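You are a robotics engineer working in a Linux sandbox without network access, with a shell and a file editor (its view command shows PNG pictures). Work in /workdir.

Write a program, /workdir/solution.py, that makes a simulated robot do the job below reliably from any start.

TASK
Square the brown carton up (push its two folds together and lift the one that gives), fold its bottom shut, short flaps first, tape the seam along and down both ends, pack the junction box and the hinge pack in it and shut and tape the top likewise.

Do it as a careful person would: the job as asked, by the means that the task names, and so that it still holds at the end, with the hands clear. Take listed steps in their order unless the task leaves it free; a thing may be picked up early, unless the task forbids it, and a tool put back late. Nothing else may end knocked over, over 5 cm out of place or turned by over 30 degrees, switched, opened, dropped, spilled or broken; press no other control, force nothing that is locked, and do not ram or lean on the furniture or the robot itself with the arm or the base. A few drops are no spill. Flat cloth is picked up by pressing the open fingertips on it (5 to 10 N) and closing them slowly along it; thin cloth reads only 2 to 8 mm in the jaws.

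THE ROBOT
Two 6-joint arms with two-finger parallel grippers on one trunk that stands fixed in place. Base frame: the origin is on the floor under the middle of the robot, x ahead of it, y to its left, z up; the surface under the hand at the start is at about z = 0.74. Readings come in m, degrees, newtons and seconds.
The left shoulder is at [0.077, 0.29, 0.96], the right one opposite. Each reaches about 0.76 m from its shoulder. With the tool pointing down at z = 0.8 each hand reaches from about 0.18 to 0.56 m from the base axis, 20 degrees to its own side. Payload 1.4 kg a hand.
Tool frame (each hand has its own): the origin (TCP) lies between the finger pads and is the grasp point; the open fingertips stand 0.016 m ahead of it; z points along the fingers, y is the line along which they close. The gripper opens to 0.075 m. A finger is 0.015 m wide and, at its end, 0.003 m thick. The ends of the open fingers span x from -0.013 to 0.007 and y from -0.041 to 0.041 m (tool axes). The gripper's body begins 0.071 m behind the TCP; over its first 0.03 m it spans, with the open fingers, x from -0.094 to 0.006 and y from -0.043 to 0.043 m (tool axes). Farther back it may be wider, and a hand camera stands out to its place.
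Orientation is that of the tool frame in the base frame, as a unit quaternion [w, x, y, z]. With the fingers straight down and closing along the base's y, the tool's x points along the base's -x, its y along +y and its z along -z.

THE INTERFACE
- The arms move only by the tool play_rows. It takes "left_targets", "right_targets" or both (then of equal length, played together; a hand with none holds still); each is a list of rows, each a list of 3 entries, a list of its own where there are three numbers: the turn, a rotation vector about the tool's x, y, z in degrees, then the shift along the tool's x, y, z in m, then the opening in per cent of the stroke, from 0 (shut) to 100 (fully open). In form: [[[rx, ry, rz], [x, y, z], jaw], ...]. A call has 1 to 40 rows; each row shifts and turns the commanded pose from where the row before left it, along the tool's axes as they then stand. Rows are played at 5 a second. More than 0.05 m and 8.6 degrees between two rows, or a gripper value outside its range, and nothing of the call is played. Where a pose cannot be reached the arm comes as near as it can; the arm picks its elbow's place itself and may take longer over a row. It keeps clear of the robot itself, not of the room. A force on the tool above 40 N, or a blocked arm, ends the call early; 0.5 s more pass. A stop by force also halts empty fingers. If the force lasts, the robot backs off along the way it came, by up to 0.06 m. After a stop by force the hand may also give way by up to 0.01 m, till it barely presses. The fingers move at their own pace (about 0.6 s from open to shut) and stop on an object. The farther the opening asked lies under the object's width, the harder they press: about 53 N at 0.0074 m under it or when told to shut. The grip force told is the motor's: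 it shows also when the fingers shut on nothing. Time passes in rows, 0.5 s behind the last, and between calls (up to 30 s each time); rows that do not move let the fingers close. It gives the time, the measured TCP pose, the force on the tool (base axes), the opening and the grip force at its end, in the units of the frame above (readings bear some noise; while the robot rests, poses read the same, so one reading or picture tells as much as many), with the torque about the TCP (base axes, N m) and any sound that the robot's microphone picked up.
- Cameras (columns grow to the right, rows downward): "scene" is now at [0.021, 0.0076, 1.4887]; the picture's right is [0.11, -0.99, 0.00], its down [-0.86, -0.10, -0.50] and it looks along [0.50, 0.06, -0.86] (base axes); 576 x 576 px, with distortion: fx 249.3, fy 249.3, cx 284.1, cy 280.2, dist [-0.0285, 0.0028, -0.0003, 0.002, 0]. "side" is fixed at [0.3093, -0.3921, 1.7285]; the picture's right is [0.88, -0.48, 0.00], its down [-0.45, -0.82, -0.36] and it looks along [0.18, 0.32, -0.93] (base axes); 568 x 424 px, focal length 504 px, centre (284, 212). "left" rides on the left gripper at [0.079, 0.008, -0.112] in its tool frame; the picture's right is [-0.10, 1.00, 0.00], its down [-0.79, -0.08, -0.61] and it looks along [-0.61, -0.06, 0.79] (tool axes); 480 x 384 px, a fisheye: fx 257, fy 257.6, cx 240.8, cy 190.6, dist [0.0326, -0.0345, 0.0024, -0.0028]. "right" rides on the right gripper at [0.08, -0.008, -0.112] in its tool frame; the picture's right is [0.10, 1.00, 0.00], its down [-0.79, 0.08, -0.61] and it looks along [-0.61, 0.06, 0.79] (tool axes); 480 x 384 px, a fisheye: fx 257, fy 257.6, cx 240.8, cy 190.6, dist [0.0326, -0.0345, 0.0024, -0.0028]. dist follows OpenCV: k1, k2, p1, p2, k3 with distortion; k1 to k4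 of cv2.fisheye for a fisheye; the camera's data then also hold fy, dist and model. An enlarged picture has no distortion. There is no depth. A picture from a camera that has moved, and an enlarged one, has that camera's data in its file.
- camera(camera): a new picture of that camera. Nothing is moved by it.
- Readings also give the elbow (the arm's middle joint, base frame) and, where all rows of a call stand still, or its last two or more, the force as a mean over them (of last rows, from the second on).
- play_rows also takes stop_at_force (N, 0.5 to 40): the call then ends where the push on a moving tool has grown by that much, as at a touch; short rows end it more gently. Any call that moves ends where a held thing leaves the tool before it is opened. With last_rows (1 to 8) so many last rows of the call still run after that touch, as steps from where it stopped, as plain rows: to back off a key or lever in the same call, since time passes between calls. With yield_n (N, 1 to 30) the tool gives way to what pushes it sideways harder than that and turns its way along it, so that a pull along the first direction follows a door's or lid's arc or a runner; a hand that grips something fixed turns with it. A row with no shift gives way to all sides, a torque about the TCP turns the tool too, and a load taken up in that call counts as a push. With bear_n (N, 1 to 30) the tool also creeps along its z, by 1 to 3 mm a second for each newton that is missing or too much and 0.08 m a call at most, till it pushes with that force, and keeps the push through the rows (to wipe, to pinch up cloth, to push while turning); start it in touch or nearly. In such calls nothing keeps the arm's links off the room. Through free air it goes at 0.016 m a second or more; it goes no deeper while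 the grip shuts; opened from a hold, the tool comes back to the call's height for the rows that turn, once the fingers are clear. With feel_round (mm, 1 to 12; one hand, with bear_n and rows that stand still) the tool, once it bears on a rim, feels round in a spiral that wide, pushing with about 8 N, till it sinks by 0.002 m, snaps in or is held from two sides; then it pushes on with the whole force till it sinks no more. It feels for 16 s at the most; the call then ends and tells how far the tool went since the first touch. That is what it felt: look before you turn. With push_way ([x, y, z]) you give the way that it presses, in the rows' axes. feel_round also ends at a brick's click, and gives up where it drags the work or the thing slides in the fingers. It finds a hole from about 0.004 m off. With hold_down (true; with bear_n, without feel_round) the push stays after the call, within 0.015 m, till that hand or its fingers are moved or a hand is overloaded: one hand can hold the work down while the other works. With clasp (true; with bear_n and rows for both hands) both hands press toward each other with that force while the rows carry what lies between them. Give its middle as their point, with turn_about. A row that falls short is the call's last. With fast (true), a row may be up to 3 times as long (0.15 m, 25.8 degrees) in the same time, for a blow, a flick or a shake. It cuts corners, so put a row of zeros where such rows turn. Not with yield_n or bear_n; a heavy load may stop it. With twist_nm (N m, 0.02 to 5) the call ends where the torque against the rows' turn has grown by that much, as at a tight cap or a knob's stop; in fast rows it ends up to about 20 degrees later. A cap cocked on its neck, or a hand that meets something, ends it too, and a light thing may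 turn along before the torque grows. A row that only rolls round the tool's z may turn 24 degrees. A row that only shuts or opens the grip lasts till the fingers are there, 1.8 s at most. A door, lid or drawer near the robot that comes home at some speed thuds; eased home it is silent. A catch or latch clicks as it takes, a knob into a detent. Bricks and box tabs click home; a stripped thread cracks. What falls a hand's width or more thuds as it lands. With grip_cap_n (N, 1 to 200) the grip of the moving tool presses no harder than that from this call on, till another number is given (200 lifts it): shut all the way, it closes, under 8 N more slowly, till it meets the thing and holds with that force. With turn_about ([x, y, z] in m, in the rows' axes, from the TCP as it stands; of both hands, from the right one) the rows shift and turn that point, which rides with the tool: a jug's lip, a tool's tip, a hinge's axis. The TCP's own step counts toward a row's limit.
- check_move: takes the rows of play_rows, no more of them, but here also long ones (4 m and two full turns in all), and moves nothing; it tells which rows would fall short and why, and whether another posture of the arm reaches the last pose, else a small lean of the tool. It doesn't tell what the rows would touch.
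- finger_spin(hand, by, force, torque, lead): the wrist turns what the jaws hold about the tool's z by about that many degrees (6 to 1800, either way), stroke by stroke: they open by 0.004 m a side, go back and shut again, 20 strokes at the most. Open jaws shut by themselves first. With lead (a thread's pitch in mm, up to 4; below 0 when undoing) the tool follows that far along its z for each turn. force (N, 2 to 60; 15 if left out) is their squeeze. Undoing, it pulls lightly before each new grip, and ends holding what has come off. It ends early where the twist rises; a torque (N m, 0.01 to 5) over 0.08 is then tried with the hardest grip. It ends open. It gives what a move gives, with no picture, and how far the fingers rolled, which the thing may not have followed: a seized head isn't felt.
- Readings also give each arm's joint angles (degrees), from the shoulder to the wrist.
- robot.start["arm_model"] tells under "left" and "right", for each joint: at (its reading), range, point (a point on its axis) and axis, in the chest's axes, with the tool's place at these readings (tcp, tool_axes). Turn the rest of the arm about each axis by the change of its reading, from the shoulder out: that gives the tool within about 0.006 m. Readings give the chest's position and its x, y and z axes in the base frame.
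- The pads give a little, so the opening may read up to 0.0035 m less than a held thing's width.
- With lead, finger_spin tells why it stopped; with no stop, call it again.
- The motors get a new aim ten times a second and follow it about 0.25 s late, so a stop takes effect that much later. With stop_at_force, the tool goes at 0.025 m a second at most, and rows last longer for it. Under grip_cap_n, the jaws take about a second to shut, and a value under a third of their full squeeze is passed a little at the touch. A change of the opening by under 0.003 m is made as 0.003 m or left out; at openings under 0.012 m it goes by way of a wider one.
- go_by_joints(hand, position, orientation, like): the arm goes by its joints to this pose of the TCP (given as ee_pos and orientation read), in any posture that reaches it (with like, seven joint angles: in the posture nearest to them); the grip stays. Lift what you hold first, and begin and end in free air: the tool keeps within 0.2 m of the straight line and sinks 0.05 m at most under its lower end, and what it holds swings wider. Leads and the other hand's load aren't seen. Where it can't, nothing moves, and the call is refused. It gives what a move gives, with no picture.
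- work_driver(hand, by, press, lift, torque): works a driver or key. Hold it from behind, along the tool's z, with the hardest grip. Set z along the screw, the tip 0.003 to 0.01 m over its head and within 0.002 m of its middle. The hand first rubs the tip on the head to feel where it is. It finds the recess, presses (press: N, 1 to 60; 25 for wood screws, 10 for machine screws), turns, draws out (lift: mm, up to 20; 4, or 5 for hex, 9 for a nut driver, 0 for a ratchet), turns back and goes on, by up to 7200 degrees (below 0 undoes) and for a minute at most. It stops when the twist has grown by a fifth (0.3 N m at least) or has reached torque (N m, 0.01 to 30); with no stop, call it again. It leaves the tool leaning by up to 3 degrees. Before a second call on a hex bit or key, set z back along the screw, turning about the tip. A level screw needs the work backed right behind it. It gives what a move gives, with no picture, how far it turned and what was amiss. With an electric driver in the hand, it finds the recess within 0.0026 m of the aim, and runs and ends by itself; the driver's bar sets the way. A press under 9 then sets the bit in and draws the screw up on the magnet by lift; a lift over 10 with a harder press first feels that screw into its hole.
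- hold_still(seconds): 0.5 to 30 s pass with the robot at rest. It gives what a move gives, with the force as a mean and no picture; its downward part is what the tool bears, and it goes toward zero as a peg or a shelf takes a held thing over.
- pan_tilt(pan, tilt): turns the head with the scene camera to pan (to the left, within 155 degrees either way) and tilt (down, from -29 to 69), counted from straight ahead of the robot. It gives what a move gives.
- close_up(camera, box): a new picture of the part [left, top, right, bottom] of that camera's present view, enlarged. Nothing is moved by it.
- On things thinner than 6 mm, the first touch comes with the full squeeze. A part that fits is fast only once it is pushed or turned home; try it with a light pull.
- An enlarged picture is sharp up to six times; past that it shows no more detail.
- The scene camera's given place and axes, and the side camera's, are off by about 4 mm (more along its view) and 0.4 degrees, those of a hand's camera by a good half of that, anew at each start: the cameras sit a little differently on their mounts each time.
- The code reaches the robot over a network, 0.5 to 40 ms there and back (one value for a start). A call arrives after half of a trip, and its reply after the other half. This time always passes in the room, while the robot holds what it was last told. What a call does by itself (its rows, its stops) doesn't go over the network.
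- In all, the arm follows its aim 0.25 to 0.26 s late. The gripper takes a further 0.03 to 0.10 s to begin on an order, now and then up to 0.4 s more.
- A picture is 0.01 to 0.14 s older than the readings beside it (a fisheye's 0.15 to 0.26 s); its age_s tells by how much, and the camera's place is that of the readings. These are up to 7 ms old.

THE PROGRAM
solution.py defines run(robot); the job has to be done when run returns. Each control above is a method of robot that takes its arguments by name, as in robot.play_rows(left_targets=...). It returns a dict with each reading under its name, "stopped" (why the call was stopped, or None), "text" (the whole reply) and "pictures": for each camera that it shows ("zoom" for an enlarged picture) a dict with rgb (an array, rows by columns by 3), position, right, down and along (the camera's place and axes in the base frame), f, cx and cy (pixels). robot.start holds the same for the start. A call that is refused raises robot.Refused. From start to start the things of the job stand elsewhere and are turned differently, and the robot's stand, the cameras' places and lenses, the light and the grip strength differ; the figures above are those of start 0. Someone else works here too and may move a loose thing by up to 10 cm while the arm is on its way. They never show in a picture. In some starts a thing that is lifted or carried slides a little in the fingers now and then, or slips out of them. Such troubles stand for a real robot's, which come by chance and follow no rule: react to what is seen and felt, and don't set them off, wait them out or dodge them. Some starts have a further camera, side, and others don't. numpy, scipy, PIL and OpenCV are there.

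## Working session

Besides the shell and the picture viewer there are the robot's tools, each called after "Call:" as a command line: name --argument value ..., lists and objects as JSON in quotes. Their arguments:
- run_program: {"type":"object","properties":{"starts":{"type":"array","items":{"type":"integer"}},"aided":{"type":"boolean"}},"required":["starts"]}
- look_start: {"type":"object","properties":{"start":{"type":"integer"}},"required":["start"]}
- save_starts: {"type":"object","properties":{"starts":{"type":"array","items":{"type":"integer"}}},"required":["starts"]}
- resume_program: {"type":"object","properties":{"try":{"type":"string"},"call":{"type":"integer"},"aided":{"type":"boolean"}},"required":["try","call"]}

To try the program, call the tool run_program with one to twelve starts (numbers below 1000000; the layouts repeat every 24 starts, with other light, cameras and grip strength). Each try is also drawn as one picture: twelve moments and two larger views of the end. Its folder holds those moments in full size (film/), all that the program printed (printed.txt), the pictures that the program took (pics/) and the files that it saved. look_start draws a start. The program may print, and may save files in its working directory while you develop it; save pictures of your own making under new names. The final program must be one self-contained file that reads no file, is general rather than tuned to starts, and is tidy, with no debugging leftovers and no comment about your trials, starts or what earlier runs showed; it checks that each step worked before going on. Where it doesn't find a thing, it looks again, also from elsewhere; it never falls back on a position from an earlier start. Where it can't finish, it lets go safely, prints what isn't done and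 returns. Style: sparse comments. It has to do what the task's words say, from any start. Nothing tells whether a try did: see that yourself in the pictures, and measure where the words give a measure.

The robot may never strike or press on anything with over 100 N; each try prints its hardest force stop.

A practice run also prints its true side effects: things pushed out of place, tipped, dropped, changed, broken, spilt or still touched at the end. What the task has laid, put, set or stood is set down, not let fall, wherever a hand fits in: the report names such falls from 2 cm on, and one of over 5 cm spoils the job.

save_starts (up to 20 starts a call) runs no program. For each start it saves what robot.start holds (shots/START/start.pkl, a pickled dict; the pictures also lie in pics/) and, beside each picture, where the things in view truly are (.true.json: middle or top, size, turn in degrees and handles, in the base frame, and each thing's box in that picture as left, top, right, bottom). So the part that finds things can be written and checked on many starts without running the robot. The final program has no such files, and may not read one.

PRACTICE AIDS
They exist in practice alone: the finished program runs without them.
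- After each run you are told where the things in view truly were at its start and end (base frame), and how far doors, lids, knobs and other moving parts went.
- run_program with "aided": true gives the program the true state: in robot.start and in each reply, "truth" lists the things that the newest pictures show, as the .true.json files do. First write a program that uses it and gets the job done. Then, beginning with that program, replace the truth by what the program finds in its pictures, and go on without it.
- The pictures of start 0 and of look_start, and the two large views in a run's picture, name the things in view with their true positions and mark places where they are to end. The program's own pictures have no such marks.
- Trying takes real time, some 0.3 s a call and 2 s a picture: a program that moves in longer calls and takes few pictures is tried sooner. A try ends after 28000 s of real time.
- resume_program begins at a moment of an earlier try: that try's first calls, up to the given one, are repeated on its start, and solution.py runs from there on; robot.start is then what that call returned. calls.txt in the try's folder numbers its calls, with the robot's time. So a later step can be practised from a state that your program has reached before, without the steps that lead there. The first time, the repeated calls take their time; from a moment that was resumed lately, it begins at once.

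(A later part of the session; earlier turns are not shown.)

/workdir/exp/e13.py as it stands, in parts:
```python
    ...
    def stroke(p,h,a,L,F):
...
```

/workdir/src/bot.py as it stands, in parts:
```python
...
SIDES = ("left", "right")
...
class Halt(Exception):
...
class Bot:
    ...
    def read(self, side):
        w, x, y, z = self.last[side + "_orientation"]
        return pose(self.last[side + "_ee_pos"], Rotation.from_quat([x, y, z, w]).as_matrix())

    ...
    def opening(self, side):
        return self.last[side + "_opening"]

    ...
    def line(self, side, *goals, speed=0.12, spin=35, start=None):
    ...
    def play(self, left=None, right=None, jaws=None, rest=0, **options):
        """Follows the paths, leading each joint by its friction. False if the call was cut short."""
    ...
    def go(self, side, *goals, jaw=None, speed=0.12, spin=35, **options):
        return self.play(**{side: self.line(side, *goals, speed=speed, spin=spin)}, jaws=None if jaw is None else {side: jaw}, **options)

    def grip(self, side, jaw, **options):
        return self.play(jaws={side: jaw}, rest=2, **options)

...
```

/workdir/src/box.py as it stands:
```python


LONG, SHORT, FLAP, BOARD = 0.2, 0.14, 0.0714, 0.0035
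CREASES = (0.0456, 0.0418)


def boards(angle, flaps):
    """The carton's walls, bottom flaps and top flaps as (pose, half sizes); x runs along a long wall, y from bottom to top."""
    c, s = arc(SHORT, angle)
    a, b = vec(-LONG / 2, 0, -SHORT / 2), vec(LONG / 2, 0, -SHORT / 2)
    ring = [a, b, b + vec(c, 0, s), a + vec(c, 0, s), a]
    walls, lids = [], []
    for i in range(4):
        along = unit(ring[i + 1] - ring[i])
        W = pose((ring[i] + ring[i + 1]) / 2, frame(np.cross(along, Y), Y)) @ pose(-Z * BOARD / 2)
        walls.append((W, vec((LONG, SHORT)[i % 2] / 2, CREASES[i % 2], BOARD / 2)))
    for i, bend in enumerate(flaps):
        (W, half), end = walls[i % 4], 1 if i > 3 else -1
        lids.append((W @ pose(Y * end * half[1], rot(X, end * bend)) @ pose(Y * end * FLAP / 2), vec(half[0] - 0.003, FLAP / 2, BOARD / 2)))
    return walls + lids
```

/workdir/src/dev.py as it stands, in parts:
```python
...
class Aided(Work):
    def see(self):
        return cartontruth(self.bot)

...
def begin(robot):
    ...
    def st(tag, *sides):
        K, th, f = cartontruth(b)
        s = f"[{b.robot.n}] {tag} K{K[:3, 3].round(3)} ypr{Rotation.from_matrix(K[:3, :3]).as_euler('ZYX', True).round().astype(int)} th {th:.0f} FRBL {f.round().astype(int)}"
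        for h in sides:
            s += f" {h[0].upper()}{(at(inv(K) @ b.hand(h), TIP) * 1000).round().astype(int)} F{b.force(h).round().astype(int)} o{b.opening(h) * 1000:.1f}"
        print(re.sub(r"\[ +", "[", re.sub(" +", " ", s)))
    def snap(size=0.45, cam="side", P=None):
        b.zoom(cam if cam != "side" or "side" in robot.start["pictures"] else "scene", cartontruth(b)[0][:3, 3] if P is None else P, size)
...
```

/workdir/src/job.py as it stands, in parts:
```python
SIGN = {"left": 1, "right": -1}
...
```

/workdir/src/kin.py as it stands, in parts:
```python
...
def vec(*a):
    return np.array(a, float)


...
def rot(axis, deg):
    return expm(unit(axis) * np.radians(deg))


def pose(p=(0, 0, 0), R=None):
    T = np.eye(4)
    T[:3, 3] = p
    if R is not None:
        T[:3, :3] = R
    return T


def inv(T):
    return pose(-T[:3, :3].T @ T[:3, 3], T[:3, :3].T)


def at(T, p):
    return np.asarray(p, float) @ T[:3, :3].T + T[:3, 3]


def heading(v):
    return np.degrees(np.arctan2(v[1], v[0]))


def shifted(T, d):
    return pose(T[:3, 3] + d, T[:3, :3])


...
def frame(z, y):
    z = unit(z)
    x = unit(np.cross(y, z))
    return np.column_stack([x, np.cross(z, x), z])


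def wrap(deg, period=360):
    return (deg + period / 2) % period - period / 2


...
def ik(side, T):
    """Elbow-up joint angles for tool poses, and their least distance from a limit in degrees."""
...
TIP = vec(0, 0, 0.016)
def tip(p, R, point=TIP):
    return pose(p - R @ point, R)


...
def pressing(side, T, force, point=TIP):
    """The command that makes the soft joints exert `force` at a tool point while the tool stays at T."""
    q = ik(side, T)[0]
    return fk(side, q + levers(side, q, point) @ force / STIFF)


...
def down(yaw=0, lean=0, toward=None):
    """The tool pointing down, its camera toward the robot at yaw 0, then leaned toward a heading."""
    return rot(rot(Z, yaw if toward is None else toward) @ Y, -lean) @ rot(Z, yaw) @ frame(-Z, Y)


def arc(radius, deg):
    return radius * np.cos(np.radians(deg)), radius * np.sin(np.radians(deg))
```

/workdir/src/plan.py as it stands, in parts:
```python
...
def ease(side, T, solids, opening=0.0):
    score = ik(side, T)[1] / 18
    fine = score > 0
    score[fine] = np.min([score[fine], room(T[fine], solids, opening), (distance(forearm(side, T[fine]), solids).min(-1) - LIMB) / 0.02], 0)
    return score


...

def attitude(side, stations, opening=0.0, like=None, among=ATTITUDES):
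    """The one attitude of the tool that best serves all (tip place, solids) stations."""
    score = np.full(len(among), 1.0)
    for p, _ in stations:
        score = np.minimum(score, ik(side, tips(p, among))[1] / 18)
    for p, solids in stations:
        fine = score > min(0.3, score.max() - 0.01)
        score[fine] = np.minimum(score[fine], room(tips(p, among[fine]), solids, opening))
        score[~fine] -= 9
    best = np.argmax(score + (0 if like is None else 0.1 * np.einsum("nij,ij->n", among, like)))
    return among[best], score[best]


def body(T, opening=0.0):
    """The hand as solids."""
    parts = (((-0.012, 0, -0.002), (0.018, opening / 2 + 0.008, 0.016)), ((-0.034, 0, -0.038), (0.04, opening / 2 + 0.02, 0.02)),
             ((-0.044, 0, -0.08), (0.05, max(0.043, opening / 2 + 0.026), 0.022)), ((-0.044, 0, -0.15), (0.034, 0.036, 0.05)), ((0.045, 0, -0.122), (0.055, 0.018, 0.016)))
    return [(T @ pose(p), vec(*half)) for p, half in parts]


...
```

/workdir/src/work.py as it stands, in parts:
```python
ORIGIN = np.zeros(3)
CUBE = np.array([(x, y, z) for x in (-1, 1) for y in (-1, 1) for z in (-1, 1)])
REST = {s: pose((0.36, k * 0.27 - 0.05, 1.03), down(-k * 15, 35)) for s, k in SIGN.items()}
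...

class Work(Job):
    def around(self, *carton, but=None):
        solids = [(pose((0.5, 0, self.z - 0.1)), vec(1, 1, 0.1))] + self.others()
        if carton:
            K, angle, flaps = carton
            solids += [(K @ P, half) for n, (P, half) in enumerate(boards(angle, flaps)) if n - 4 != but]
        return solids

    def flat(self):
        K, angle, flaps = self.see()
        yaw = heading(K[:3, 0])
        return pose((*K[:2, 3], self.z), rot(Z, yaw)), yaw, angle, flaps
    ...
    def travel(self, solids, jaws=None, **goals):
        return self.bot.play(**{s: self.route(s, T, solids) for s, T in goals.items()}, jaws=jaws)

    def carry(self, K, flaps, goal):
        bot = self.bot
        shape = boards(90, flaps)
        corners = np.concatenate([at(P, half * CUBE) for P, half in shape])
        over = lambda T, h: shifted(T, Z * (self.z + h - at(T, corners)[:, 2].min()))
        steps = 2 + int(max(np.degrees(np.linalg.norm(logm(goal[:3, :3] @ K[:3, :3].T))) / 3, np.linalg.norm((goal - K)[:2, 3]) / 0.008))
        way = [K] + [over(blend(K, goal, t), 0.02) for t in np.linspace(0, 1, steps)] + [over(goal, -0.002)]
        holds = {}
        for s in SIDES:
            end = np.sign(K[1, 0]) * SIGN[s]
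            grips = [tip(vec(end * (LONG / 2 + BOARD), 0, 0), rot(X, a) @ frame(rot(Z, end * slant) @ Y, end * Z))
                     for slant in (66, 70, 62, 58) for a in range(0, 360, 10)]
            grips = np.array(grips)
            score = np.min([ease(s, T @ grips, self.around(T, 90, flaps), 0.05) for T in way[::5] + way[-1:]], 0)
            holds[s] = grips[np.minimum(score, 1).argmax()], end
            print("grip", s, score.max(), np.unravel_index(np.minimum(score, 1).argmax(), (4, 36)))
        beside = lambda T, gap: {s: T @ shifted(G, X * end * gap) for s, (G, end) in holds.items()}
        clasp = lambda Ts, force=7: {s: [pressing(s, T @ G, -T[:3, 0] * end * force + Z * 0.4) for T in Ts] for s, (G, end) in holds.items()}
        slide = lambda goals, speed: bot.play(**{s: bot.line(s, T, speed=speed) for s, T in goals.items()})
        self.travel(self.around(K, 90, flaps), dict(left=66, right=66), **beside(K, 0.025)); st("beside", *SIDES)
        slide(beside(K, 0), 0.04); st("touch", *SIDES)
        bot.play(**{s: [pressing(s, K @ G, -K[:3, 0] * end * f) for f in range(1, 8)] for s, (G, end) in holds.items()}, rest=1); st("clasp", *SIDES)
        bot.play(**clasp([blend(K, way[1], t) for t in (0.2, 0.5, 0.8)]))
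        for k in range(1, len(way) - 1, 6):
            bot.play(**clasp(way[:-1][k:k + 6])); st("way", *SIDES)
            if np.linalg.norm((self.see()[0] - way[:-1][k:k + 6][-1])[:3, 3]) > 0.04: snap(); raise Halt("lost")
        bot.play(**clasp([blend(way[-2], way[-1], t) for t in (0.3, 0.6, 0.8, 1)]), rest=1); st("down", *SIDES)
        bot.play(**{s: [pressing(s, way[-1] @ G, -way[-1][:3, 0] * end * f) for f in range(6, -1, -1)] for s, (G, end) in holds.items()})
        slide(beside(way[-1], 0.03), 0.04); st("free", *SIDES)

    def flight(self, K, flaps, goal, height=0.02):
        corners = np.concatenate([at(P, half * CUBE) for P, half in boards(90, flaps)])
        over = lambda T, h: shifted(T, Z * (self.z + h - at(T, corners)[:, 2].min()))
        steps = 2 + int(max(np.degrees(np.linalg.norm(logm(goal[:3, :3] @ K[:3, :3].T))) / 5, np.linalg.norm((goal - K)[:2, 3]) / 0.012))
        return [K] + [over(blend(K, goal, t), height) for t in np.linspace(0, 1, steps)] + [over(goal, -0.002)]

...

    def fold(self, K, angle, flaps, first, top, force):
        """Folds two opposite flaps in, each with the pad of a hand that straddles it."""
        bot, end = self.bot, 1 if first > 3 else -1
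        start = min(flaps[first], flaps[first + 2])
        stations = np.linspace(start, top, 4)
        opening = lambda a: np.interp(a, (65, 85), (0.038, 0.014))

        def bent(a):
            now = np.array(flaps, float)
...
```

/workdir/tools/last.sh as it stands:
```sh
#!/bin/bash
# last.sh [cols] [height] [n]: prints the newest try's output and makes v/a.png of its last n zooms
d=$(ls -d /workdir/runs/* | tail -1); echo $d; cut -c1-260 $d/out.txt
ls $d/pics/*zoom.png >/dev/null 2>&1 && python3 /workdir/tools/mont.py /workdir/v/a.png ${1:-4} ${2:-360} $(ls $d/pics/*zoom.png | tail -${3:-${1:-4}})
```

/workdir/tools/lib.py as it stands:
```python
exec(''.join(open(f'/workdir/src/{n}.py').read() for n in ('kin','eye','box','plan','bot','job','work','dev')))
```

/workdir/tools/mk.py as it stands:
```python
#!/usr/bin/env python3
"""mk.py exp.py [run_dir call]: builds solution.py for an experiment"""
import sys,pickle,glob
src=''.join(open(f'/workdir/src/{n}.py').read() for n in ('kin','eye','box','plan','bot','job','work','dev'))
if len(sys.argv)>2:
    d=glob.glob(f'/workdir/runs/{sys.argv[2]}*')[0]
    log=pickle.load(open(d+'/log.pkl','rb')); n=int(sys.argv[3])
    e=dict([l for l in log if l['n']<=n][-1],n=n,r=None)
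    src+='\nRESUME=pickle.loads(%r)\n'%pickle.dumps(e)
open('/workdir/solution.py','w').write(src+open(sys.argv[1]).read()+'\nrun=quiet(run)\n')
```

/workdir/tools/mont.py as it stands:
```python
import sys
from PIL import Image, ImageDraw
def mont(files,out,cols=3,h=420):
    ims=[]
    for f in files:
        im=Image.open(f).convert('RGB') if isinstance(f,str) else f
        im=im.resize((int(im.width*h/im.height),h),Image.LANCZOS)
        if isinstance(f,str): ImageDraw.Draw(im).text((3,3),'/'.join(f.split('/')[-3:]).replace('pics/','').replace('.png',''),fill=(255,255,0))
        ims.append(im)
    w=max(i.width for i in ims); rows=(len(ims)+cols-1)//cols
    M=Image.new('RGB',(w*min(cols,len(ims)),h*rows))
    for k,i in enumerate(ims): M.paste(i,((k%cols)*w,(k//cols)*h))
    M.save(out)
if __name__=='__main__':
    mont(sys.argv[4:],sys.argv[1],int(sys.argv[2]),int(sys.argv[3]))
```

```bash
cd /workdir && cat > /tmp/s.py <<'E'
exec(open('tools/lib.py').read())
z=0.74
def square(x,y,yaw):
    C=pose((x,y,z),rot(Z,yaw)); m={}
    R=down(yaw+180,50,yaw+90)
    m['hold']=ik("left",tip(at(C,(0.075,0.02,0.01)),down(-30,45,-50)))[1]
    m['edge']=ik("right",tip(at(C,(0.125,-0.13,0.004)),R,vec(0,0.0375,0.016)))[1]
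    m['stop']=ik("left",tip(at(C,(-0.085,-0.02,0.005)),down(yaw+80,32,-45)))[1]
    c,s=arc(SHORT,45)
    m['open']=ik("right",pose(at(C,(0.125-SHORT+c,-0.11,0.048+s)),down(yaw+180,58,yaw+90)))[1]
    m['stop2']=ik("left",tip(at(C,(-0.12,-0.01,0.004)),down(yaw+90,55,yaw+20)))[1]
    m['push']=min(ik("right",tip(at(C,(u,-0.01,h)),down(yaw+90,25,yaw+150)))[1] for u,h in ((0.26,0.02),(0.1,0.12),(0.0,0.08)))
    return {k:int(v) for k,v in m.items()}
for x in (0.36,0.44,0.53):
    for y in (-0.12,0):
        for yaw in (-95,-80,-65,-50): print(x,y,yaw,square(x,y,yaw))
class J(Work):
    def __init__(s): s.z=z
    def others(s): return []
j=J(); f=np.zeros(8)
def tipscore(K,goal,among,sides=SIDES):
    way=j.flight(K,f,goal); best=(-9,)
    for i in among:
        (B,half),end=boards(90,f)[4+i],1 if i>3 else -1
        options=[(s,g,k) for s in (-0.06,-0.03,0,0.03,0.06) if abs(s)<half[0]-0.02 for g in range(-60,70,10) for k in (1,-1)]
        grips=np.array([B@pose((s,end*(FLAP/2-0.018),0),frame(rot(Z,g)@Y*-end,k*Z)) for s,g,k in options])
        for side in sides:
            sc=np.min([ease(side,T@grips,j.around(T,90,f,but=i),0.01) for T in way[::5]+way[-1:]]+[ease(side,T@grips@pose(-Z*0.04),j.around(T,90,f,but=i),0.03) for T in (K,way[-1])],0)
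            best=max(best,(round(float(sc.max()),2),side,i,options[sc.argmax()]))
    return best
for x in (0.38,0.45,0.53):
    for y in (-0.1,0):
        for yaw in (-90,-70,-50,-35):
            K=pose((x,y,z+0.0735),rot(Z,yaw))
            print(x,y,yaw,[tipscore(K,pose((x,y,0),rot(Z,g)@rot(X,-90)),(1,2,3)) for g in (yaw,-108)])
E
python3 /tmp/s.py
```

```text
0.36 -0.12 -95 {'hold': 46, 'edge': -10, 'stop': 45, 'open': 15, 'stop2': 45, 'push': 47}
0.36 -0.12 -80 {'hold': 45, 'edge': -40, 'stop': 35, 'open': -1, 'stop2': 23, 'push': 47}
0.36 -0.12 -65 {'hold': 44, 'edge': -20, 'stop': 26, 'open': -6, 'stop2': -5, 'push': 33}
0.36 -0.12 -50 {'hold': 46, 'edge': -13, 'stop': 17, 'open': 0, 'stop2': -25, 'push': 2}
0.36 0 -95 {'hold': 42, 'edge': -8, 'stop': 37, 'open': 30, 'stop2': 38, 'push': 35}
0.36 0 -80 {'hold': 51, 'edge': -13, 'stop': 32, 'open': 21, 'stop2': 20, 'push': 54}
0.36 0 -65 {'hold': 59, 'edge': -20, 'stop': 22, 'open': 7, 'stop2': -12, 'push': 43}
0.36 0 -50 {'hold': 61, 'edge': -13, 'stop': 13, 'open': 4, 'stop2': -34, 'push': 8}
0.44 -0.12 -95 {'hold': 24, 'edge': -16, 'stop': 67, 'open': 15, 'stop2': 46, 'push': 51}
0.44 -0.12 -80 {'hold': 20, 'edge': -20, 'stop': 68, 'open': 4, 'stop2': 44, 'push': 36}
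0.44 -0.12 -65 {'hold': 18, 'edge': -1, 'stop': 60, 'open': 4, 'stop2': 30, 'push': -2}
0.44 -0.12 -50 {'hold': 19, 'edge': -8, 'stop': 43, 'open': 1, 'stop2': 7, 'push': -36}
0.44 0 -95 {'hold': 67, 'edge': -11, 'stop': 56, 'open': 30, 'stop2': 37, 'push': 55}
0.44 0 -80 {'hold': 61, 'edge': -10, 'stop': 50, 'open': 22, 'stop2': 39, 'push': 45}
0.44 0 -65 {'hold': 57, 'edge': 2, 'stop': 45, 'open': 17, 'stop2': 24, 'push': 8}
0.44 0 -50 {'hold': 56, 'edge': 13, 'stop': 42, 'open': 17, 'stop2': 0, 'push': -31}
0.53 -0.12 -95 {'hold': -6, 'edge': 16, 'stop': 30, 'open': 21, 'stop2': 37, 'push': 35}
0.53 -0.12 -80 {'hold': -11, 'edge': 20, 'stop': 40, 'open': 17, 'stop2': 57, 'push': -5}
0.53 -0.12 -65 {'hold': -14, 'edge': 11, 'stop': 48, 'open': 18, 'stop2': 45, 'push': -45}
0.53 -0.12 -50 {'hold': -15, 'edge': -6, 'stop': 49, 'open': 2, 'stop2': 40, 'push': -81}
0.53 0 -95 {'hold': 30, 'edge': 24, 'stop': 55, 'open': 25, 'stop2': 37, 'push': 16}
0.53 0 -80 {'hold': 24, 'edge': 29, 'stop': 66, 'open': 23, 'stop2': 46, 'push': 6}
0.53 0 -65 {'hold': 19, 'edge': 27, 'stop': 69, 'open': 31, 'stop2': 43, 'push': -36}
0.53 0 -50 {'hold': 17, 'edge': 10, 'stop': 61, 'open': 16, 'stop2': 29, 'push': -76}
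0.38 -0.1 -90 [(-1.26, 'left', 3, (0.03, -20, -1)), (-0.71, 'left', 2, (-0.06, 60, 1))]
0.38 -0.1 -70 [(-1.02, 'left', 3, (-0.03, -20, -1)), (0.09, 'right', 2, (-0.06, -60, 1))]
0.38 -0.1 -50 [(-0.29, 'left', 3, (0.03, -50, -1)), (0.01, 'right', 2, (0.03, -50, 1))]
0.38 -0.1 -35 [(-0.78, 'left', 3, (0, -60, -1)), (0.06, 'right', 2, (0.03, -30, 1))]
0.38 0 -90 [(-0.97, 'right', 1, (0.03, 10, 1)), (-0.81, 'right', 1, (0.03, 10, 1))]
0.38 0 -70 [(-0.71, 'left', 3, (0, -20, -1)), (-1.02, 'right', 1, (-0.03, 30, 1))]
0.38 0 -50 [(-0.46, 'left', 3, (0.03, -50, -1)), (-0.62, 'right', 2, (-0.03, -60, 1))]
0.38 0 -35 [(-0.14, 'left', 3, (0.03, -60, 1)), (-0.24, 'right', 1, (0, 10, 1))]
0.45 -0.1 -90 [(-0.64, 'left', 2, (-0.03, 40, 1)), (-1.1, 'left', 2, (-0.03, 60, 1))]
0.45 -0.1 -70 [(-0.88, 'right', 2, (0.03, -60, -1)), (-0.59, 'right', 2, (-0.06, -60, 1))]
0.45 -0.1 -50 [(-0.48, 'left', 2, (-0.06, 60, -1)), (-0.52, 'right', 2, (-0.03, -30, -1))]
0.45 -0.1 -35 [(0.02, 'left', 2, (-0.06, 60, -1)), (-0.11, 'right', 2, (-0.06, -10, -1))]
0.45 0 -90 [(-1.04, 'right', 2, (0.06, -60, -1)), (-1.04, 'left', 2, (-0.06, 60, 1))]
0.45 0 -70 [(-0.71, 'right', 2, (0.06, -60, -1)), (-0.79, 'left', 2, (-0.06, 50, 1))]
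0.45 0 -50 [(-0.33, 'left', 2, (-0.06, 30, -1)), (-0.47, 'right', 2, (-0.06, -30, -1))]
0.45 0 -35 [(0.29, 'left', 2, (-0.06, 50, -1)), (-0.47, 'right', 2, (-0.06, -30, -1))]
0.53 -0.1 -90 [(-0.43, 'left', 2, (0.06, 60, 1)), (-0.6, 'right', 2, (-0.06, -60, -1))]
0.53 -0.1 -70 [(-0.11, 'left', 2, (0.03, 60, -1)), (-0.01, 'right', 2, (-0.03, -50, -1))]
0.53 -0.1 -50 [(0.45, 'left', 2, (0, 60, -1)), (0.08, 'right', 2, (-0.03, -30, -1))]
0.53 -0.1 -35 [(0.62, 'left', 2, (0.03, 50, -1)), (-0.46, 'right', 2, (-0.03, -20, -1))]
0.53 0 -90 [(-0.41, 'right', 2, (0.03, -60, -1)), (-0.66, 'right', 2, (0.06, -60, 1))]
0.53 0 -70 [(-0.21, 'left', 2, (-0.06, 60, -1)), (-0.4, 'right', 2, (-0.06, -40, -1))]
0.53 0 -50 [(0.31, 'left', 2, (0, 40, -1)), (-0.05, 'right', 2, (-0.03, -50, 1))]
0.53 0 -35 [(1.03, 'left', 2, (0, 50, -1)), (-0.34, 'right', 2, (-0.06, -30, -1))]
```

```bash
cd /workdir && python3 - <<'E'
s=open('src/work.py').read()
a=s.index("    def carry(self"); b=s.index("    def fold(self")
open('exp/old_carry.py','w').write(s[a:b])
new='''    def stand(self, K, angle, flaps, end, spot, yaws):
        """Tips the lying carton up by the upper flap of one end and stands it at a spot."""
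        bot = self.bot
        shape = boards(angle, flaps)
        i = max((2 + 2 * end, 4 + 2 * end), key=lambda i: (K @ shape[4 + i][0])[2, 3])
        facing = heading(-end * K[:3, 1])
        foot = pose((*at(K, Y * -end * (HEIGHT if end > 0 else CREASES[0] + FLAP))[:2], self.z), rot(Z, facing))
        carton = lambda F, tilt: F @ pose(R=rot(Y, tilt)) @ inv(foot) @ K
        options = [(s, g, k) for s in (-0.05, -0.025, 0, 0.025, 0.05) for g in range(-45, 50, 15) for k in (1, -1)]
        grips = np.array([shape[4 + i][0] @ pose((s, end * (FLAP / 2 - 0.032), 0), frame(rot(Z, g) @ Y * -end, k * Z)) for s, g, k in options])

        def hands(F, tilt, out=0.0):
            T = carton(F, np.clip(tilt, 30, 62)) @ grips
            T[:, :, 3] = (carton(F, tilt) @ pose(Y * end * out) @ grips)[:, :, 3]
            return T @ pose(-TIP)

        best = -np.inf,
        for yaw in yaws:
            goal = pose(spot, rot(Z, facing + wrap(yaw + 90 - facing, 180))) @ pose(-X * (SHORT / 2 + BOARD))
            for side in SIDES:
                score = np.min([ease(side, hands(F, tilt, out), self.around(carton(F, tilt), angle, flaps, but=i), 0.04)
                                for F, tilt, out in ((foot, 0, 0.06), (foot, 0, 0), (foot, 30, 0), (goal, 62, 0), (goal, 90, 0), (goal, 90, 0.05))], 0)
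                score = np.minimum(score, 1) - [abs(s) * 4 + abs(g) / 200 + abs(yaw - yaws[0]) / 100 for s, g, _ in options]
                if score.max() > best[0]:
                    best = score.max(), side, score.argmax(), goal
        score, side, n, goal = best; print("stand", round(score, 2), side, options[n], heading(goal[:3, 0]).round())
        if bot is None: return
        hand = lambda *state: hands(*state)[n]
        self.travel(self.around(K, angle, flaps), {side: 66}, **{**REST, side: hand(foot, 0, 0.06)})
        bot.go(side, hand(foot, 0), speed=0.06); st("in", side)
        bot.play(**{side: [hand(foot, tilt) for tilt in range(3, 31, 3)]}); st("raised", side)
        bot.grip(side, 0, grip_cap_n=45); st("pinch", side)
        if bot.opening(side) < 0.001: snap(); raise Halt("missed")
        bot.go(side, hand(shifted(foot, Z * 0.025), 30), hand(shifted(goal, Z * 0.025), 62), speed=0.08, spin=25); st("over", side)
        bot.go(side, hand(goal, 62), speed=0.04); st("down", side)
        bot.grip(side, 30); st("loose", side)
        bot.play(**{side: [hand(goal, tilt) for tilt in range(64, 91, 2)]}, jaws={side: 45}); st("stood", side)
        bot.go(side, hand(goal, 90, 0.05), jaw=60, speed=0.06); st("free", side)

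'''
s=s[:a]+new+s[b:]
open('src/work.py','w').write(s)
s=open('src/box.py').read()
s=s.replace("CREASES = (0.0456, 0.0418)\n","CREASES = (0.0456, 0.0418)\nHEIGHT = CREASES[0] + BOARD / 2\n")
open('src/box.py','w').write(s)
E
cat > /tmp/s.py <<'E'
exec(open('tools/lib.py').read())
z=0.74
class J(Work):
    def __init__(s): s.z=z; s.bot=None
    def others(s): return []
j=J()
for x in (0.37,0.45,0.53):
    for y in (-0.1,0):
        for yaw in (-110,-95,-80):
            print(x,y,yaw,end=' '); j.stand(pose((x,y,z+0.0735),rot(Z,yaw)),90,np.zeros(8),-1,(x,-0.05,z),[-108])
        print(x,y,'L',end=' '); j.stand(pose((x,y+0.1,z+0.0735),rot(Z,180)),90,[90]*4+[0]*4,1,(x,0,z),[-108])
        print(x,y,'R',end=' '); j.stand(pose((x,y-0.1,z+0.0735),rot(Z,0)),90,[90]*4+[0]*4,1,(x,0,z),[-108])
E
python3 /tmp/s.py
```

```text
0.37 -0.1 -110 stand 0.92 left (0, 15, -1) -18.0
0.37 -0.1 -95 stand 0.92 left (0, 15, -1) -18.0
0.37 -0.1 -80 stand 0.92 left (0, 15, -1) -18.0
0.37 -0.1 L stand 0.85 right (0, 30, -1) 162.0
0.37 -0.1 R stand 0.3 left (0, 15, 1) -18.0
0.37 0 -110 stand 0.92 right (0, -15, 1) -18.0
0.37 0 -95 stand 0.92 left (0, 15, -1) -18.0
0.37 0 -80 stand 0.92 left (0, 15, -1) -18.0
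0.37 0 L stand 0.85 right (0, 30, -1) 162.0
0.37 0 R stand 0.3 left (0, 15, 1) -18.0
0.45 -0.1 -110 stand 0.92 right (0, -15, 1) -18.0
0.45 -0.1 -95 stand 0.92 right (0, -15, 1) -18.0
0.45 -0.1 -80 stand 0.29 right (0.025, -15, 1) -18.0
0.45 -0.1 L stand 0.78 right (0, 45, -1) 162.0
0.45 -0.1 R stand 0.59 right (0, -45, 1) -18.0
0.45 0 -110 stand 0.92 right (0, -15, 1) -18.0
0.45 0 -95 stand 0.92 right (0, -15, 1) -18.0
0.45 0 -80 stand 0.92 right (0, -15, 1) -18.0
0.45 0 L stand 0.78 right (0, 45, -1) 162.0
0.45 0 R stand 0.66 left (0, 0, 1) -18.0
0.53 -0.1 -110 stand 0.62 right (-0.025, -30, 1) -18.0
0.53 -0.1 -95 stand 0.51 right (0, -30, 1) -18.0
0.53 -0.1 -80 stand 0.42 right (0, -30, 1) -18.0
0.53 -0.1 L stand -0.69 right (-0.05, 45, -1) 162.0
0.53 -0.1 R stand -0.02 right (0.025, -45, 1) -18.0
0.53 0 -110 stand 0.75 right (-0.025, -30, 1) -18.0
0.53 0 -95 stand 0.6 right (-0.025, -30, 1) -18.0
0.53 0 -80 stand 0.51 right (0, -30, 1) -18.0
0.53 0 L stand -0.69 right (-0.05, 45, -1) 162.0
0.53 0 R stand -0.29 left (0, 0, 1) -18.0
```

```bash
cd /workdir && python3 - <<'E'
s=open('src/work.py').read()
a=s.index("    def fold(self")
new='''    def stroke(self, K, angle, flaps, spot, by):
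        """Turns the standing carton with a fingertip on each of two opposite walls, and edges it toward a spot."""
        bot, sense = self.bot, np.sign(by)
        yaw = heading(K[:3, 0])
        first = -90 - 10 * sense + wrap(yaw + 90 + 10 * sense, 90)
        by = sense * min(abs(by), 47 - sense * (first + 90))
        out, along = (LONG / 2 + BOARD, 0.045) if abs(wrap(first - yaw, 180)) < 45 else (SHORT / 2 + BOARD, 0.06)
        height = max(at(K @ P, half * CUBE)[:, 2].max() for P, half in boards(angle, flaps)) - 0.025 - K[2, 3]
        turns = np.linspace(0, by, 2 + int(abs(by) / 5))
        normals = np.array([rot(Z, first + t) @ X for t in turns[1:]])
        step = np.radians(abs(turns[1]))
        pull = np.linalg.solve(normals.T @ normals * step + 0.03 * np.eye(3), np.r_[spot[:2] - K[:2, 3], 0])
        middles = K[:3, 3] + np.cumsum(np.r_[[ORIGIN], normals * np.clip(normals @ pull, -0.09, 0.09)[:, None] * step], 0)
        way = [pose(p, rot(Z, t) @ K[:3, :3]) for p, t in zip(middles, turns)]
        paths = {}
        for s in SIDES:
            walls = [pose(p, rot(Z, first + t + 180 * (s == "left"))) for p, t in zip(middles, turns)]
            point = lambda n, gap: at(walls[n], (out + gap, sense * along, height))
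            R, score = attitude(s, [(point(n, 0.004), self.around(way[n], angle, flaps)) for n in (0, len(way) // 2, -1)], like=down(-SIGN[s] * 80, 50)); print("  att", s, round(score, 2), R[:, 2].round(1))
            paths[s] = [touch(point(n, gap), walls[n][:3, 0], R) for n, gap in [(0, 0.022)] + [(n, 0) for n in range(len(way))] + [(-1, 0.022)]]
        self.travel(self.around(K, angle, flaps), dict.fromkeys(SIDES, 0), **{s: p[0] for s, p in paths.items()}); st("ready", *SIDES)
        bot.play(**{s: bot.line(s, p[1], speed=0.05) + p[2:-1] + p[-2:-1] + bot.line(s, p[-1], start=p[-2]) for s, p in paths.items()}); st(f"turned {yaw + by:.0f} {middles[-1].round(3)}", *SIDES)

    def turn(self, spot, by):
        K, angle, flaps = self.see()
        for _ in range(7):
            if abs(by) < 7:
                return K, angle, flaps
            self.stroke(K, angle, flaps, spot, by)
            before = heading(K[:3, 0])
            K, angle, flaps = self.see()
            by -= wrap(heading(K[:3, 0]) - before)
        raise Halt("the carton does not turn")

    def topple(self, K, angle, flaps):
        """Lays the upside-down carton on its side: the left hand tips it, the right one stops its foot and then lets it down."""
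        bot = self.bot
        tall, wide = HEIGHT + CREASES[0] + FLAP, SHORT + 2 * BOARD
        foot = pose((*K[:2, 3], self.z), rot(Z, -90 + wrap(heading(K[:3, 0]), 180))) @ pose(X * wide / 2)
        tilted = lambda a: foot @ pose(R=rot(Y, a))
        solids = lambda a: self.around(tilted(a) @ inv(foot) @ K, angle, flaps)

        def finger(side, p, n, tilts, like, moves=1):
            R, score = attitude(side, [(at(tilted(a * moves), p + n * 0.004), solids(a)) for a in tilts], like=like); print("  att", side, round(score, 2), R[:, 2].round(1))
            return lambda a, gap=0.0: touch(at(tilted(a), p + n * gap), tilted(a)[:3, :3] @ n, R)

        push = finger("left", vec(-wide, 0, tall - 0.025), -X, (0, 45), down(-70, 55))
        stop = finger("right", vec(0, 0, 0.008), X, (0, 24), down(70, 55), 0)
        catch = finger("right", vec(0.025 - wide, 0, tall), Z, (40, 90), down(70, 50))
        self.travel(solids(0), dict.fromkeys(SIDES, 0), left=push(0, 0.025), right=shifted(stop(0, 0.025), Z * 0.02))
        bot.play(left=bot.line("left", push(0, 0.008), speed=0.05), right=bot.line("right", shifted(stop(0, 0.015), -Z * 0.003), shifted(stop(0), -Z * 0.003), speed=0.05)); st("ready", *SIDES)
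        bot.play(left=[push(a) for a in range(0, 23, 2)]); st("tilted", *SIDES)
        self.travel(solids(22) + body(push(22)), right=catch(42, 0.008)); st("catch", *SIDES)
        bot.play(left=[push(a) for a in range(24, 45, 2)]); st("tipped", *SIDES); snap(0.5, "scene")
        for r in (range(42, 60, 3), range(60, 75, 3), range(75, 91, 3)):
            bot.play(left=bot.line("left", push(44, 0.03)), right=[catch(a) for a in r]); st("down", *SIDES)
        bot.go("right", catch(90, 0.025), speed=0.05); st("free", *SIDES)

'''
s=s[:a]+new+s[a:]
open('src/work.py','w').write(s)
s=open('src/plan.py').read()
s=s.replace('''def attitude(''','''def touch(p, normal, R):
    """The pose in which the shut fingertips touch a face at p."""
    return tip(p + normal * (abs(normal @ R) @ (0.006, 0.003, 0)), R)


def attitude(''')
open('src/plan.py','w').write(s)
E
cat > exp/e46.py <<'E'

def run(robot):
    b,j=begin(robot)
    K,th,f=j.see()
    j.travel(j.around(K,th,f),**REST)
    j.topple(*j.turn(vec(0.45,0.04,0),-175-heading(K[:3,0])))
    snap(0.5,"scene")
    j.stand(*j.see(),1,vec(0.44,-0.03,j.z),[-108,-130,-150,-170])
    snap(0.5,"scene")
E
python3 tools/mk.py exp/e46.py 074 284
```

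```text
(no output)
```

Call:
resume_program --try "074_start10" --call 284 --aided true

```text
start 10: the program ran to its end; ended at 521 s after 19 calls; force stops 0; side effects: carton front top is still touched; carton is still touched; picture: runs/077_start10/film.png
truly, at the start (base frame, m): brown carton middle [0.485, -0.015, 0.75], turned -84.0 degrees; junction box middle [0.399, 0.188, 0.769], turned -84.0 degrees; brown carton inside top [0.446, -0.019, 0.822], turned -84.0 degrees; hinge pack middle [0.544, 0.283, 0.765], turned 23.0 degrees; brown carton right bottom flap middle [0.425, -0.192, 0.753], turned to -0.0 degrees (shut 90.0, open 0.0); red tape gun middle [0.555, -0.399, 0.777], turned 6.0 degrees; brown carton back bottom flap middle [0.418, -0.162, 0.759], turned to 0.0 degrees (shut 90.0, open 0.0); brown carton back wall middle [0.499, -0.154, 0.759], turned to 178.0 degrees (shut 90.0, open 0.0)
truly, at the end (base frame, m): brown carton middle [0.405, -0.001, 0.852], turned -77.0 degrees; junction box middle [0.392, 0.347, 0.769], turned -85.0 degrees; brown carton inside top [0.382, -0.08, 0.855], turned -77.0 degrees; hinge pack middle [0.544, 0.283, 0.765], turned 23.0 degrees; brown carton left top flap middle [0.495, -0.049, 0.954], turned to -0.8 degrees (shut 90.0, open 0.0); brown carton left wall middle [0.419, -0.066, 0.954], turned to 87.3 degrees (shut 90.0, open 0.0); brown carton back wall middle [0.436, -0.141, 0.852], turned to 92.7 degrees (shut 90.0, open 0.0); brown carton front top flap middle [0.484, 0.016, 0.852], turned to 1.3 degrees (shut 90.0, open 0.0); brown carton back top flap middle [0.515, -0.122, 0.852], turned to 1.4 degrees (shut 90.0, open 0.0); brown carton left bottom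 flap middle [0.379, -0.076, 0.918], turned to 90.0 degrees (shut 90.0, open 0.0); brown carton front bottom flap middle [0.368, -0.046, 0.853], turned to 90.3 degrees (shut 90.0, open 0.0); brown carton back bottom flap middle [0.384, -0.116, 0.85], turned to 90.1 degrees (shut 90.0, open 0.0); red tape gun middle [0.555, -0.404, 0.777], turned 7.0 degrees; brown carton right bottom flap middle [0.386, -0.084, 0.785], turned to 98.6 degrees (shut 90.0, open 0.0); brown carton right wall middle [0.422, -0.076, 0.75], turned to 87.3 degrees (shut 90.0, open 0.0); brown carton right top flap middle [0.497, -0.059, 0.751], turned to 1.2 degrees (shut 90.0, open 0.0)
truly, parts that move: brown carton right bottom flap turns from 90 (shut) to 0 (open) degrees: -0 at the start, -0 to 100.1 on the way, 98.6 at the end; brown carton back bottom flap turns from 90 (shut) to 0 (open) degrees: 0 at the start, 0 to 90.6 on the way, 90.1 at the end; brown carton back wall turns from 90 (shut) to 0 (open) degrees: 178 at the start, 92.1 to 178 on the way, 92.7 at the end; brown carton right wall turns from 90 (shut) to 0 (open) degrees: 87.9 at the start, 87.3 to 87.9 on the way, 87.3 at the end; brown carton left wall turns from 90 (shut) to 0 (open) degrees: 87.9 at the start, 87.3 to 87.9 on the way, 87.3 at the end; brown carton right top flap turns from 90 (shut) to 0 (open) degrees: 1.4 at the start, 0.9 to 1.8 on the way, 1.2 at the end; brown carton left top flap turns from 90 (shut) to 0 (open) degrees: -1.1 at the start, -1.1 to -0.8 on the way, -0.8 at the end; brown carton left bottom flap turns from 90 (shut) to 0 (open) degrees: 92.2 at the start, 90 to 92.2 on the way, 90 at the end
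```

```bash
cd /workdir && tools/last.sh 3 400
```

```text
/workdir/runs/077_start10
  att left 1.0 [ 0.2 -0.7 -0.6]
  att right 0.88 [ 0.5  0.8 -0.3]
[286] ready K[0.453 -0.021 0.865] ypr[-64 0 -90] th 88 FRBL [90 100 91 92 0 1 1 -1] L[-132 -17 43] F[0 -2 2] o0.0 R[128 -11 -49] F[0 1 2] o0.0
[287] turned -137 [0.452 0.038 0.865] K[0.417 0.082 0.865] ypr[-106 0 -90] th 88 FRBL [90 100 91 92 0 1 1 -1] L[-60 -19 150] F[-6 0 -1] o0.0 R[121 -22 -55] F[2 0 0] o0.0
  att left 1.0 [ 0.1 -0.9 -0.5]
  att right 1.0 [ 0.2  0.9 -0.3]
[288] ready K[0.417 0.082 0.865] ypr[-106 0 -90] th 88 FRBL [90 100 91 92 0 1 1 -1] L[-131 -18 40] F[4 1 -1] o0.0 R[129 -22 -38] F[-4 0 0] o0.0
[289] turned -137 [0.42 0.075 0.865] K[0.425 0.064 0.865] ypr[-127 0 -90] th 88 FRBL [90 100 90 92 0 1 1 -1] L[-126 -20 56] F[-5 -1 0] o0.0 R[114 -20 -75] F[1 1 -1] o0.0
  att left 1.0 [ 0.3 -0.9 -0.3]
  att right 1.0 [ 0.1  0.9 -0.5]
[290] ready K[0.425 0.064 0.865] ypr[-127 0 -90] th 88 FRBL [90 100 90 92 0 1 1 -1] L[-56 -19 -101] F[0 0 2] o0.0 R[66 -12 102] F[0 -1 2] o0.0
[291] turned -175 [0.446 0.039 0.865] K[0.458 0.041 0.865] ypr[-171 0 -90] th 88 FRBL [90 100 90 92 0 1 1 -1] L[-55 -19 -96] F[0 0 -2] o0.0 R[76 -19 97] F[0 -1 -2] o0.0
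  att left 1.0 [ 0.3 -0.9 -0.3]
  att right 0.6 [ 0.1  0.9 -0.5]
  att right 1.0 [ 0.1  0.9 -0.5]
[293] ready K[0.458 0.041 0.865] ypr[-171 0 -90] th 88 FRBL [90 100 90 92 0 1 1 -1] L[3 -22 -85] F[0 1 2] o0.0 R[-4 111 85] F[2 -4 3] o0.0
[294] tilted K[0.465 -0.005 0.881] ypr[-171 0 -106] th 88 FRBL [90 100 90 92 0 1 1 -1] L[2 -33 -71] F[-2 1 0] o0.0 R[-4 112 71] F[1 -3 2] o0.0
   >> 295 ['heard: thud']
[295] catch K[0.451 -0.017 0.864] ypr[5 70 79] th 87 FRBL [90 99 90 91 0 1 1 -1] L[-53 47 -72] F[-1 5 -1] o0.0 R[-73 50 75] F[0 -4 0] o0.0
[296] tipped K[0.45 -0.082 0.87 ] ypr[-66 71 -6] th 87 FRBL [90 99 90 90 1 2 1 -1] L[-56 47 -72] F[-10 12 0] o0.0 R[-82 51 74] F[5 -11 2] o0.0
[299] down K[0.425 -0.068 0.856] ypr[-50 87 22] th 87 FRBL [90 99 90 90 1 1 1 -1] L[-86 54 -72] F[-1 3 -3] o0.0 R[-73 53 75] F[-3 -2 -2] o0.0
[300] down K[0.42 -0.071 0.855] ypr[-76 87 1] th 87 FRBL [90 99 90 90 1 1 1 -1] L[-100 51 -68] F[0 1 -2] o0.0 R[-51 50 99] F[-6 1 0] o0.0
[301] down K[0.42 -0.071 0.855] ypr[-76 87 1] th 87 FRBL [90 99 90 90 1 1 1 -1] L[-100 51 -68] F[0 0 -2] o0.0 R[-6 46 143] F[-4 1 -1] o0.0
[302] free K[0.42 -0.071 0.855] ypr[-76 87 1] th 87 FRBL [90 99 90 90 1 1 1 -1] L[-100 51 -68] F[0 0 -2] o0.0 R[-5 46 168] F[-5 2 0] o0.0
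stand -3.16 right (0, -45, -1) 162.0
!! route right -1.0691108072244029
!! limit right -52.8 [  21.   66.  -59.   98.    1. -171.]
Traceback (most recent call last):
  File "solution.py", line 975, in run
    fn(robot)
    ~~^^^^^^^
  File "solution.py", line 1078, in run
    j.stand(*j.see(),1,vec(0.44,-0.03,j.z),[-108,-130,-150,-170])
    ~~~~~~~^^^^^^^^^^^^^^^^^^^^^^^^^^^^^^^^^^^^^^^^^^^^^^^^^^^^^^
  File "solution.py", line 686, in stand
    self.travel(self.around(K, angle, flaps), {side: 66}, **{**REST, side: hand(foot, 0, 0.06)})
    ~~~~~~~~~~~^^^^^^^^^^^^^^^^^^^^^^^^^^^^^^^^^^^^^^^^^^^^^^^^^^^^^^^^^^^^^^^^^^^^^^^^^^^^^^^^^
  File "solution.py", line 656, in travel
    return self.bot.play(**{s: self.route(s, T, solids) for s, T in goals.items()}, jaws=jaws)
           ~~~~~~~~~~~~~^^^^^^^^^^^^^^^^^^^^^^^^^^^^^^^^^^^^^^^^^^^^^^^^^^^^^^^^^^^^^^^^^^^^^^
  File "solution.py", line 460, in play
    if margin < -10: raise Halt("out of reach")
                     ^^^^^^^^^^^^^^^^^^^^^^^^^^
<run_path>.Halt: out of reach
```

View /workdir/v/a.png

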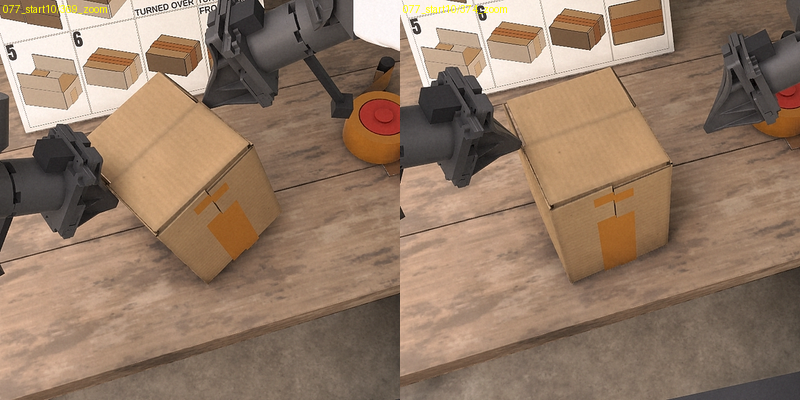

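```bash
cd /workdir && python3 - <<'E'
s=open('src/work.py').read()
a=s.index("    def stroke(self"); b=s.index("    def fold(self")
new='''    def stroke(self, K, angle, flaps, by):
        """Turns the shut carton on the spot with a fingertip on each of two opposite walls."""
        bot, sense = self.bot, np.sign(by)
        yaw = heading(K[:3, 0])
        first = -90 - 14 * sense + wrap(yaw + 90 + 14 * sense, 90)
        by = sense * min(abs(by), 48 - sense * (first + 90))
        out, along = (LONG / 2 + BOARD, 0.04) if abs(wrap(first - yaw, 180)) < 45 else (SHORT / 2 + BOARD, 0.055)
        turns = np.linspace(0, by, 3 + int(abs(by) / 5))
        paths = {}
        for s in SIDES:
            walls = [pose(K[:3, 3], rot(Z, first + t + 180 * (s == "left"))) for t in turns]
            point = lambda n, gap: at(walls[n], (out + gap, sense * along, HEIGHT - 0.025))
            R, score = attitude(s, [(point(n, 0.004), self.around(pose(K[:3, 3], rot(Z, turns[n]) @ K[:3, :3]), angle, flaps)) for n in (0, len(turns) // 2, -1)], like=down(-SIGN[s] * 75, 55)); print("  att", s, round(score, 2), R[:, 2].round(1), R[:, 0].round(1))
            paths[s] = [pressing(s, touch(point(n, gap), walls[n][:3, 0], R), -walls[n][:3, 0] * (0 if gap else self.drag))
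                        for n, gap in [(0, 0.022)] + [(n, 0) for n in range(len(turns))] + [(-1, 0.022)]]
        self.travel(self.around(K, angle, flaps), dict.fromkeys(SIDES, 0), **{s: p[0] for s, p in paths.items()}); st("ready", *SIDES)
        bot.play(**{s: bot.line(s, p[1], speed=0.05) + p[2:-1] + p[-2:-1] + bot.line(s, p[-1], start=p[-2]) for s, p in paths.items()}); st(f"turned {yaw + by:.0f}", *SIDES)

    def centre(self, K, angle, flaps, spot, by):
        """Takes the shut carton's left and right corner between the open fingers and slides it to a spot."""
        bot = self.bot
        yaw = wrap(heading(K[:3, 0]) + 90, 180) - 90
        shift = np.r_[spot[:2] - K[:2, 3], 0]
        steps = np.linspace(0, 1, 3 + int(max(abs(by) / 4, np.linalg.norm(shift) / 0.01)))
        paths = {}
        for s in SIDES:
            def hand(t, gap):
                C = pose(K[:3, 3] + t * shift, rot(Z, yaw + t * by + 180 * (s == "left")))
                inward = heading(C[:3, 0]) - 135
                off = np.clip(wrap(-SIGN[s] * 65 - inward), -16, 16)
                R = down(inward + off, 52)
                p = at(C, (LONG / 2 + BOARD, SHORT / 2 + BOARD, HEIGHT - 0.028)) + rot(Z, inward - off) @ X * 0.0375 - rot(Z, inward) @ X * (gap + 0.004)
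                return pressing(s, tip(p, R), rot(Z, inward - 10) @ X * (0 if gap else 1 + self.drag))
            paths[s] = [hand(0, 0.05)] + [hand(t, 0) for t in steps] + [hand(1, 0.05)]; print("  margin", s, ik(s, np.array(paths[s]))[1].min().round())
        self.travel(self.around(K, angle, flaps), dict.fromkeys(SIDES, 100), **{s: p[0] for s, p in paths.items()}); st("ready", *SIDES)
        bot.play(**{s: bot.line(s, p[1], speed=0.06) for s, p in paths.items()}); st("clamped", *SIDES)
        bot.play(**{s: p[2:-1] for s, p in paths.items()}, rest=1); st("moved", *SIDES)
        bot.play(**{s: bot.line(s, p[-1], speed=0.08) for s, p in paths.items()}); st(f"centred {yaw + by:.0f} {spot}", *SIDES)

    def turn(self, spot, by):
        """Turns the shut carton, and slides it to the spot while its corners stand right for that."""
        for _ in range(9):
            K, angle, flaps = self.see()
            yaw = heading(K[:3, 0])
            away, slant = np.linalg.norm(spot[:2] - K[:2, 3]) > 0.02, wrap(yaw - CORNERED, 180)
            final = wrap(slant + by, 180)
            if abs(by) < 7 and not away:
                return K, angle, flaps
            reach = np.clip(slant + by, -20, 26) - slant
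            if -24 < slant < 32 and (away or abs(by - reach) < 7):
                self.centre(K, angle, flaps, spot, reach)
            else:
                self.stroke(K, angle, flaps, by - final if -20 < final < 26 or abs(by) < 7 else by)
            by -= wrap(heading(self.see()[0][:3, 0]) - yaw)
        raise Halt("the carton does not turn")

    def topple(self, K, angle, flaps):
        """Lays the upside-down carton on its side: the left hand tips it, the right one stops its foot and then lets it down."""
        bot = self.bot
        tall, wide = HEIGHT + CREASES[0] + FLAP, SHORT + 2 * BOARD
        foot = pose((*K[:2, 3], self.z), rot(Z, -90 + wrap(heading(K[:3, 0]), 180))) @ pose(X * wide / 2)
        tilted = lambda a: foot @ pose(R=rot(Y, a))
        solids = lambda a: self.around(tilted(a) @ inv(foot) @ K, angle, flaps)
        spots = dict(push=(vec(-wide, 0, tall - 0.025), -X), stop=(vec(0, 0, 0.006), X), catch=(vec(0.025 - wide, 0, tall), Z))
        place = lambda name, a, gap: at(tilted(a), spots[name][0] + spots[name][1] * gap)
        L, _ = attitude("left", [(place("push", a, 0.004), solids(a)) for a in (0, 45)], like=down(-70, 55))
        R, score = attitude("right", [(place("stop", 0, 0.004), solids(22))] + [(place("catch", a, 0.004), solids(a)) for a in (40, 90)], like=down(70, 55)); print(score, R.round(1))
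        finger = lambda name, a, gap=0.0: touch(place(name, a, gap), tilted(a)[:3, :3] @ spots[name][1], L if name == "push" else R)
        self.travel(solids(0), dict.fromkeys(SIDES, 0), left=finger("push", 0, 0.025), right=shifted(finger("stop", 0, 0.025), Z * 0.02))
        bot.play(left=bot.line("left", finger("push", 0, 0.008), speed=0.05), right=bot.line("right", finger("stop", 0, 0.015), finger("stop", 0, 0.004), speed=0.05)); st("ready", *SIDES)
        bot.play(left=[finger("push", a) for a in range(0, 21, 2)]); st("tilted", *SIDES); snap(0.5, "scene")
        out = finger("stop", 0, 0.1)
        bot.go("right", shifted(out, Z * 0.04), shifted(out, Z * 0.24) @ pose(-Z * 0.02), finger("catch", 42, 0.008)); st("catch", *SIDES)
        bot.play(left=[finger("push", a) for a in range(22, 45, 2)]); st("tipped", *SIDES); snap(0.5, "scene")
        for r in (range(42, 60, 3), range(60, 75, 3), range(75, 91, 3)):
            bot.play(left=bot.line("left", finger("push", 44, 0.04)), right=[finger("catch", a) for a in r]); st("down", *SIDES)
        bot.go("right", finger("catch", 90, 0.025), speed=0.05); st("free", *SIDES)

'''
s=s[:a]+new+s[b:]
s=s.replace("\n\nclass Work(Job):\n","CORNERED = -130\n\n\nclass Work(Job):\n    drag = 1.0\n\n")
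open('src/work.py','w').write(s)
E
cat > exp/e46.py <<'E'

def run(robot):
    b,j=begin(robot)
    K,th,f=j.see()
    j.travel(j.around(K,th,f),**REST)
    K,th,f=j.turn(vec(0.45,-0.03,0),72-heading(K[:3,0]))
    j.topple(*j.turn(vec(0.45,0.04,0),5-heading(K[:3,0])))
    snap(0.5,"scene")
    j.stand(*j.see(),1,vec(0.44,-0.03,j.z),[-108,-130,-150,-170])
    snap(0.5,"scene")
E
python3 tools/mk.py exp/e46.py 074 284
```

```text
(no output)
```

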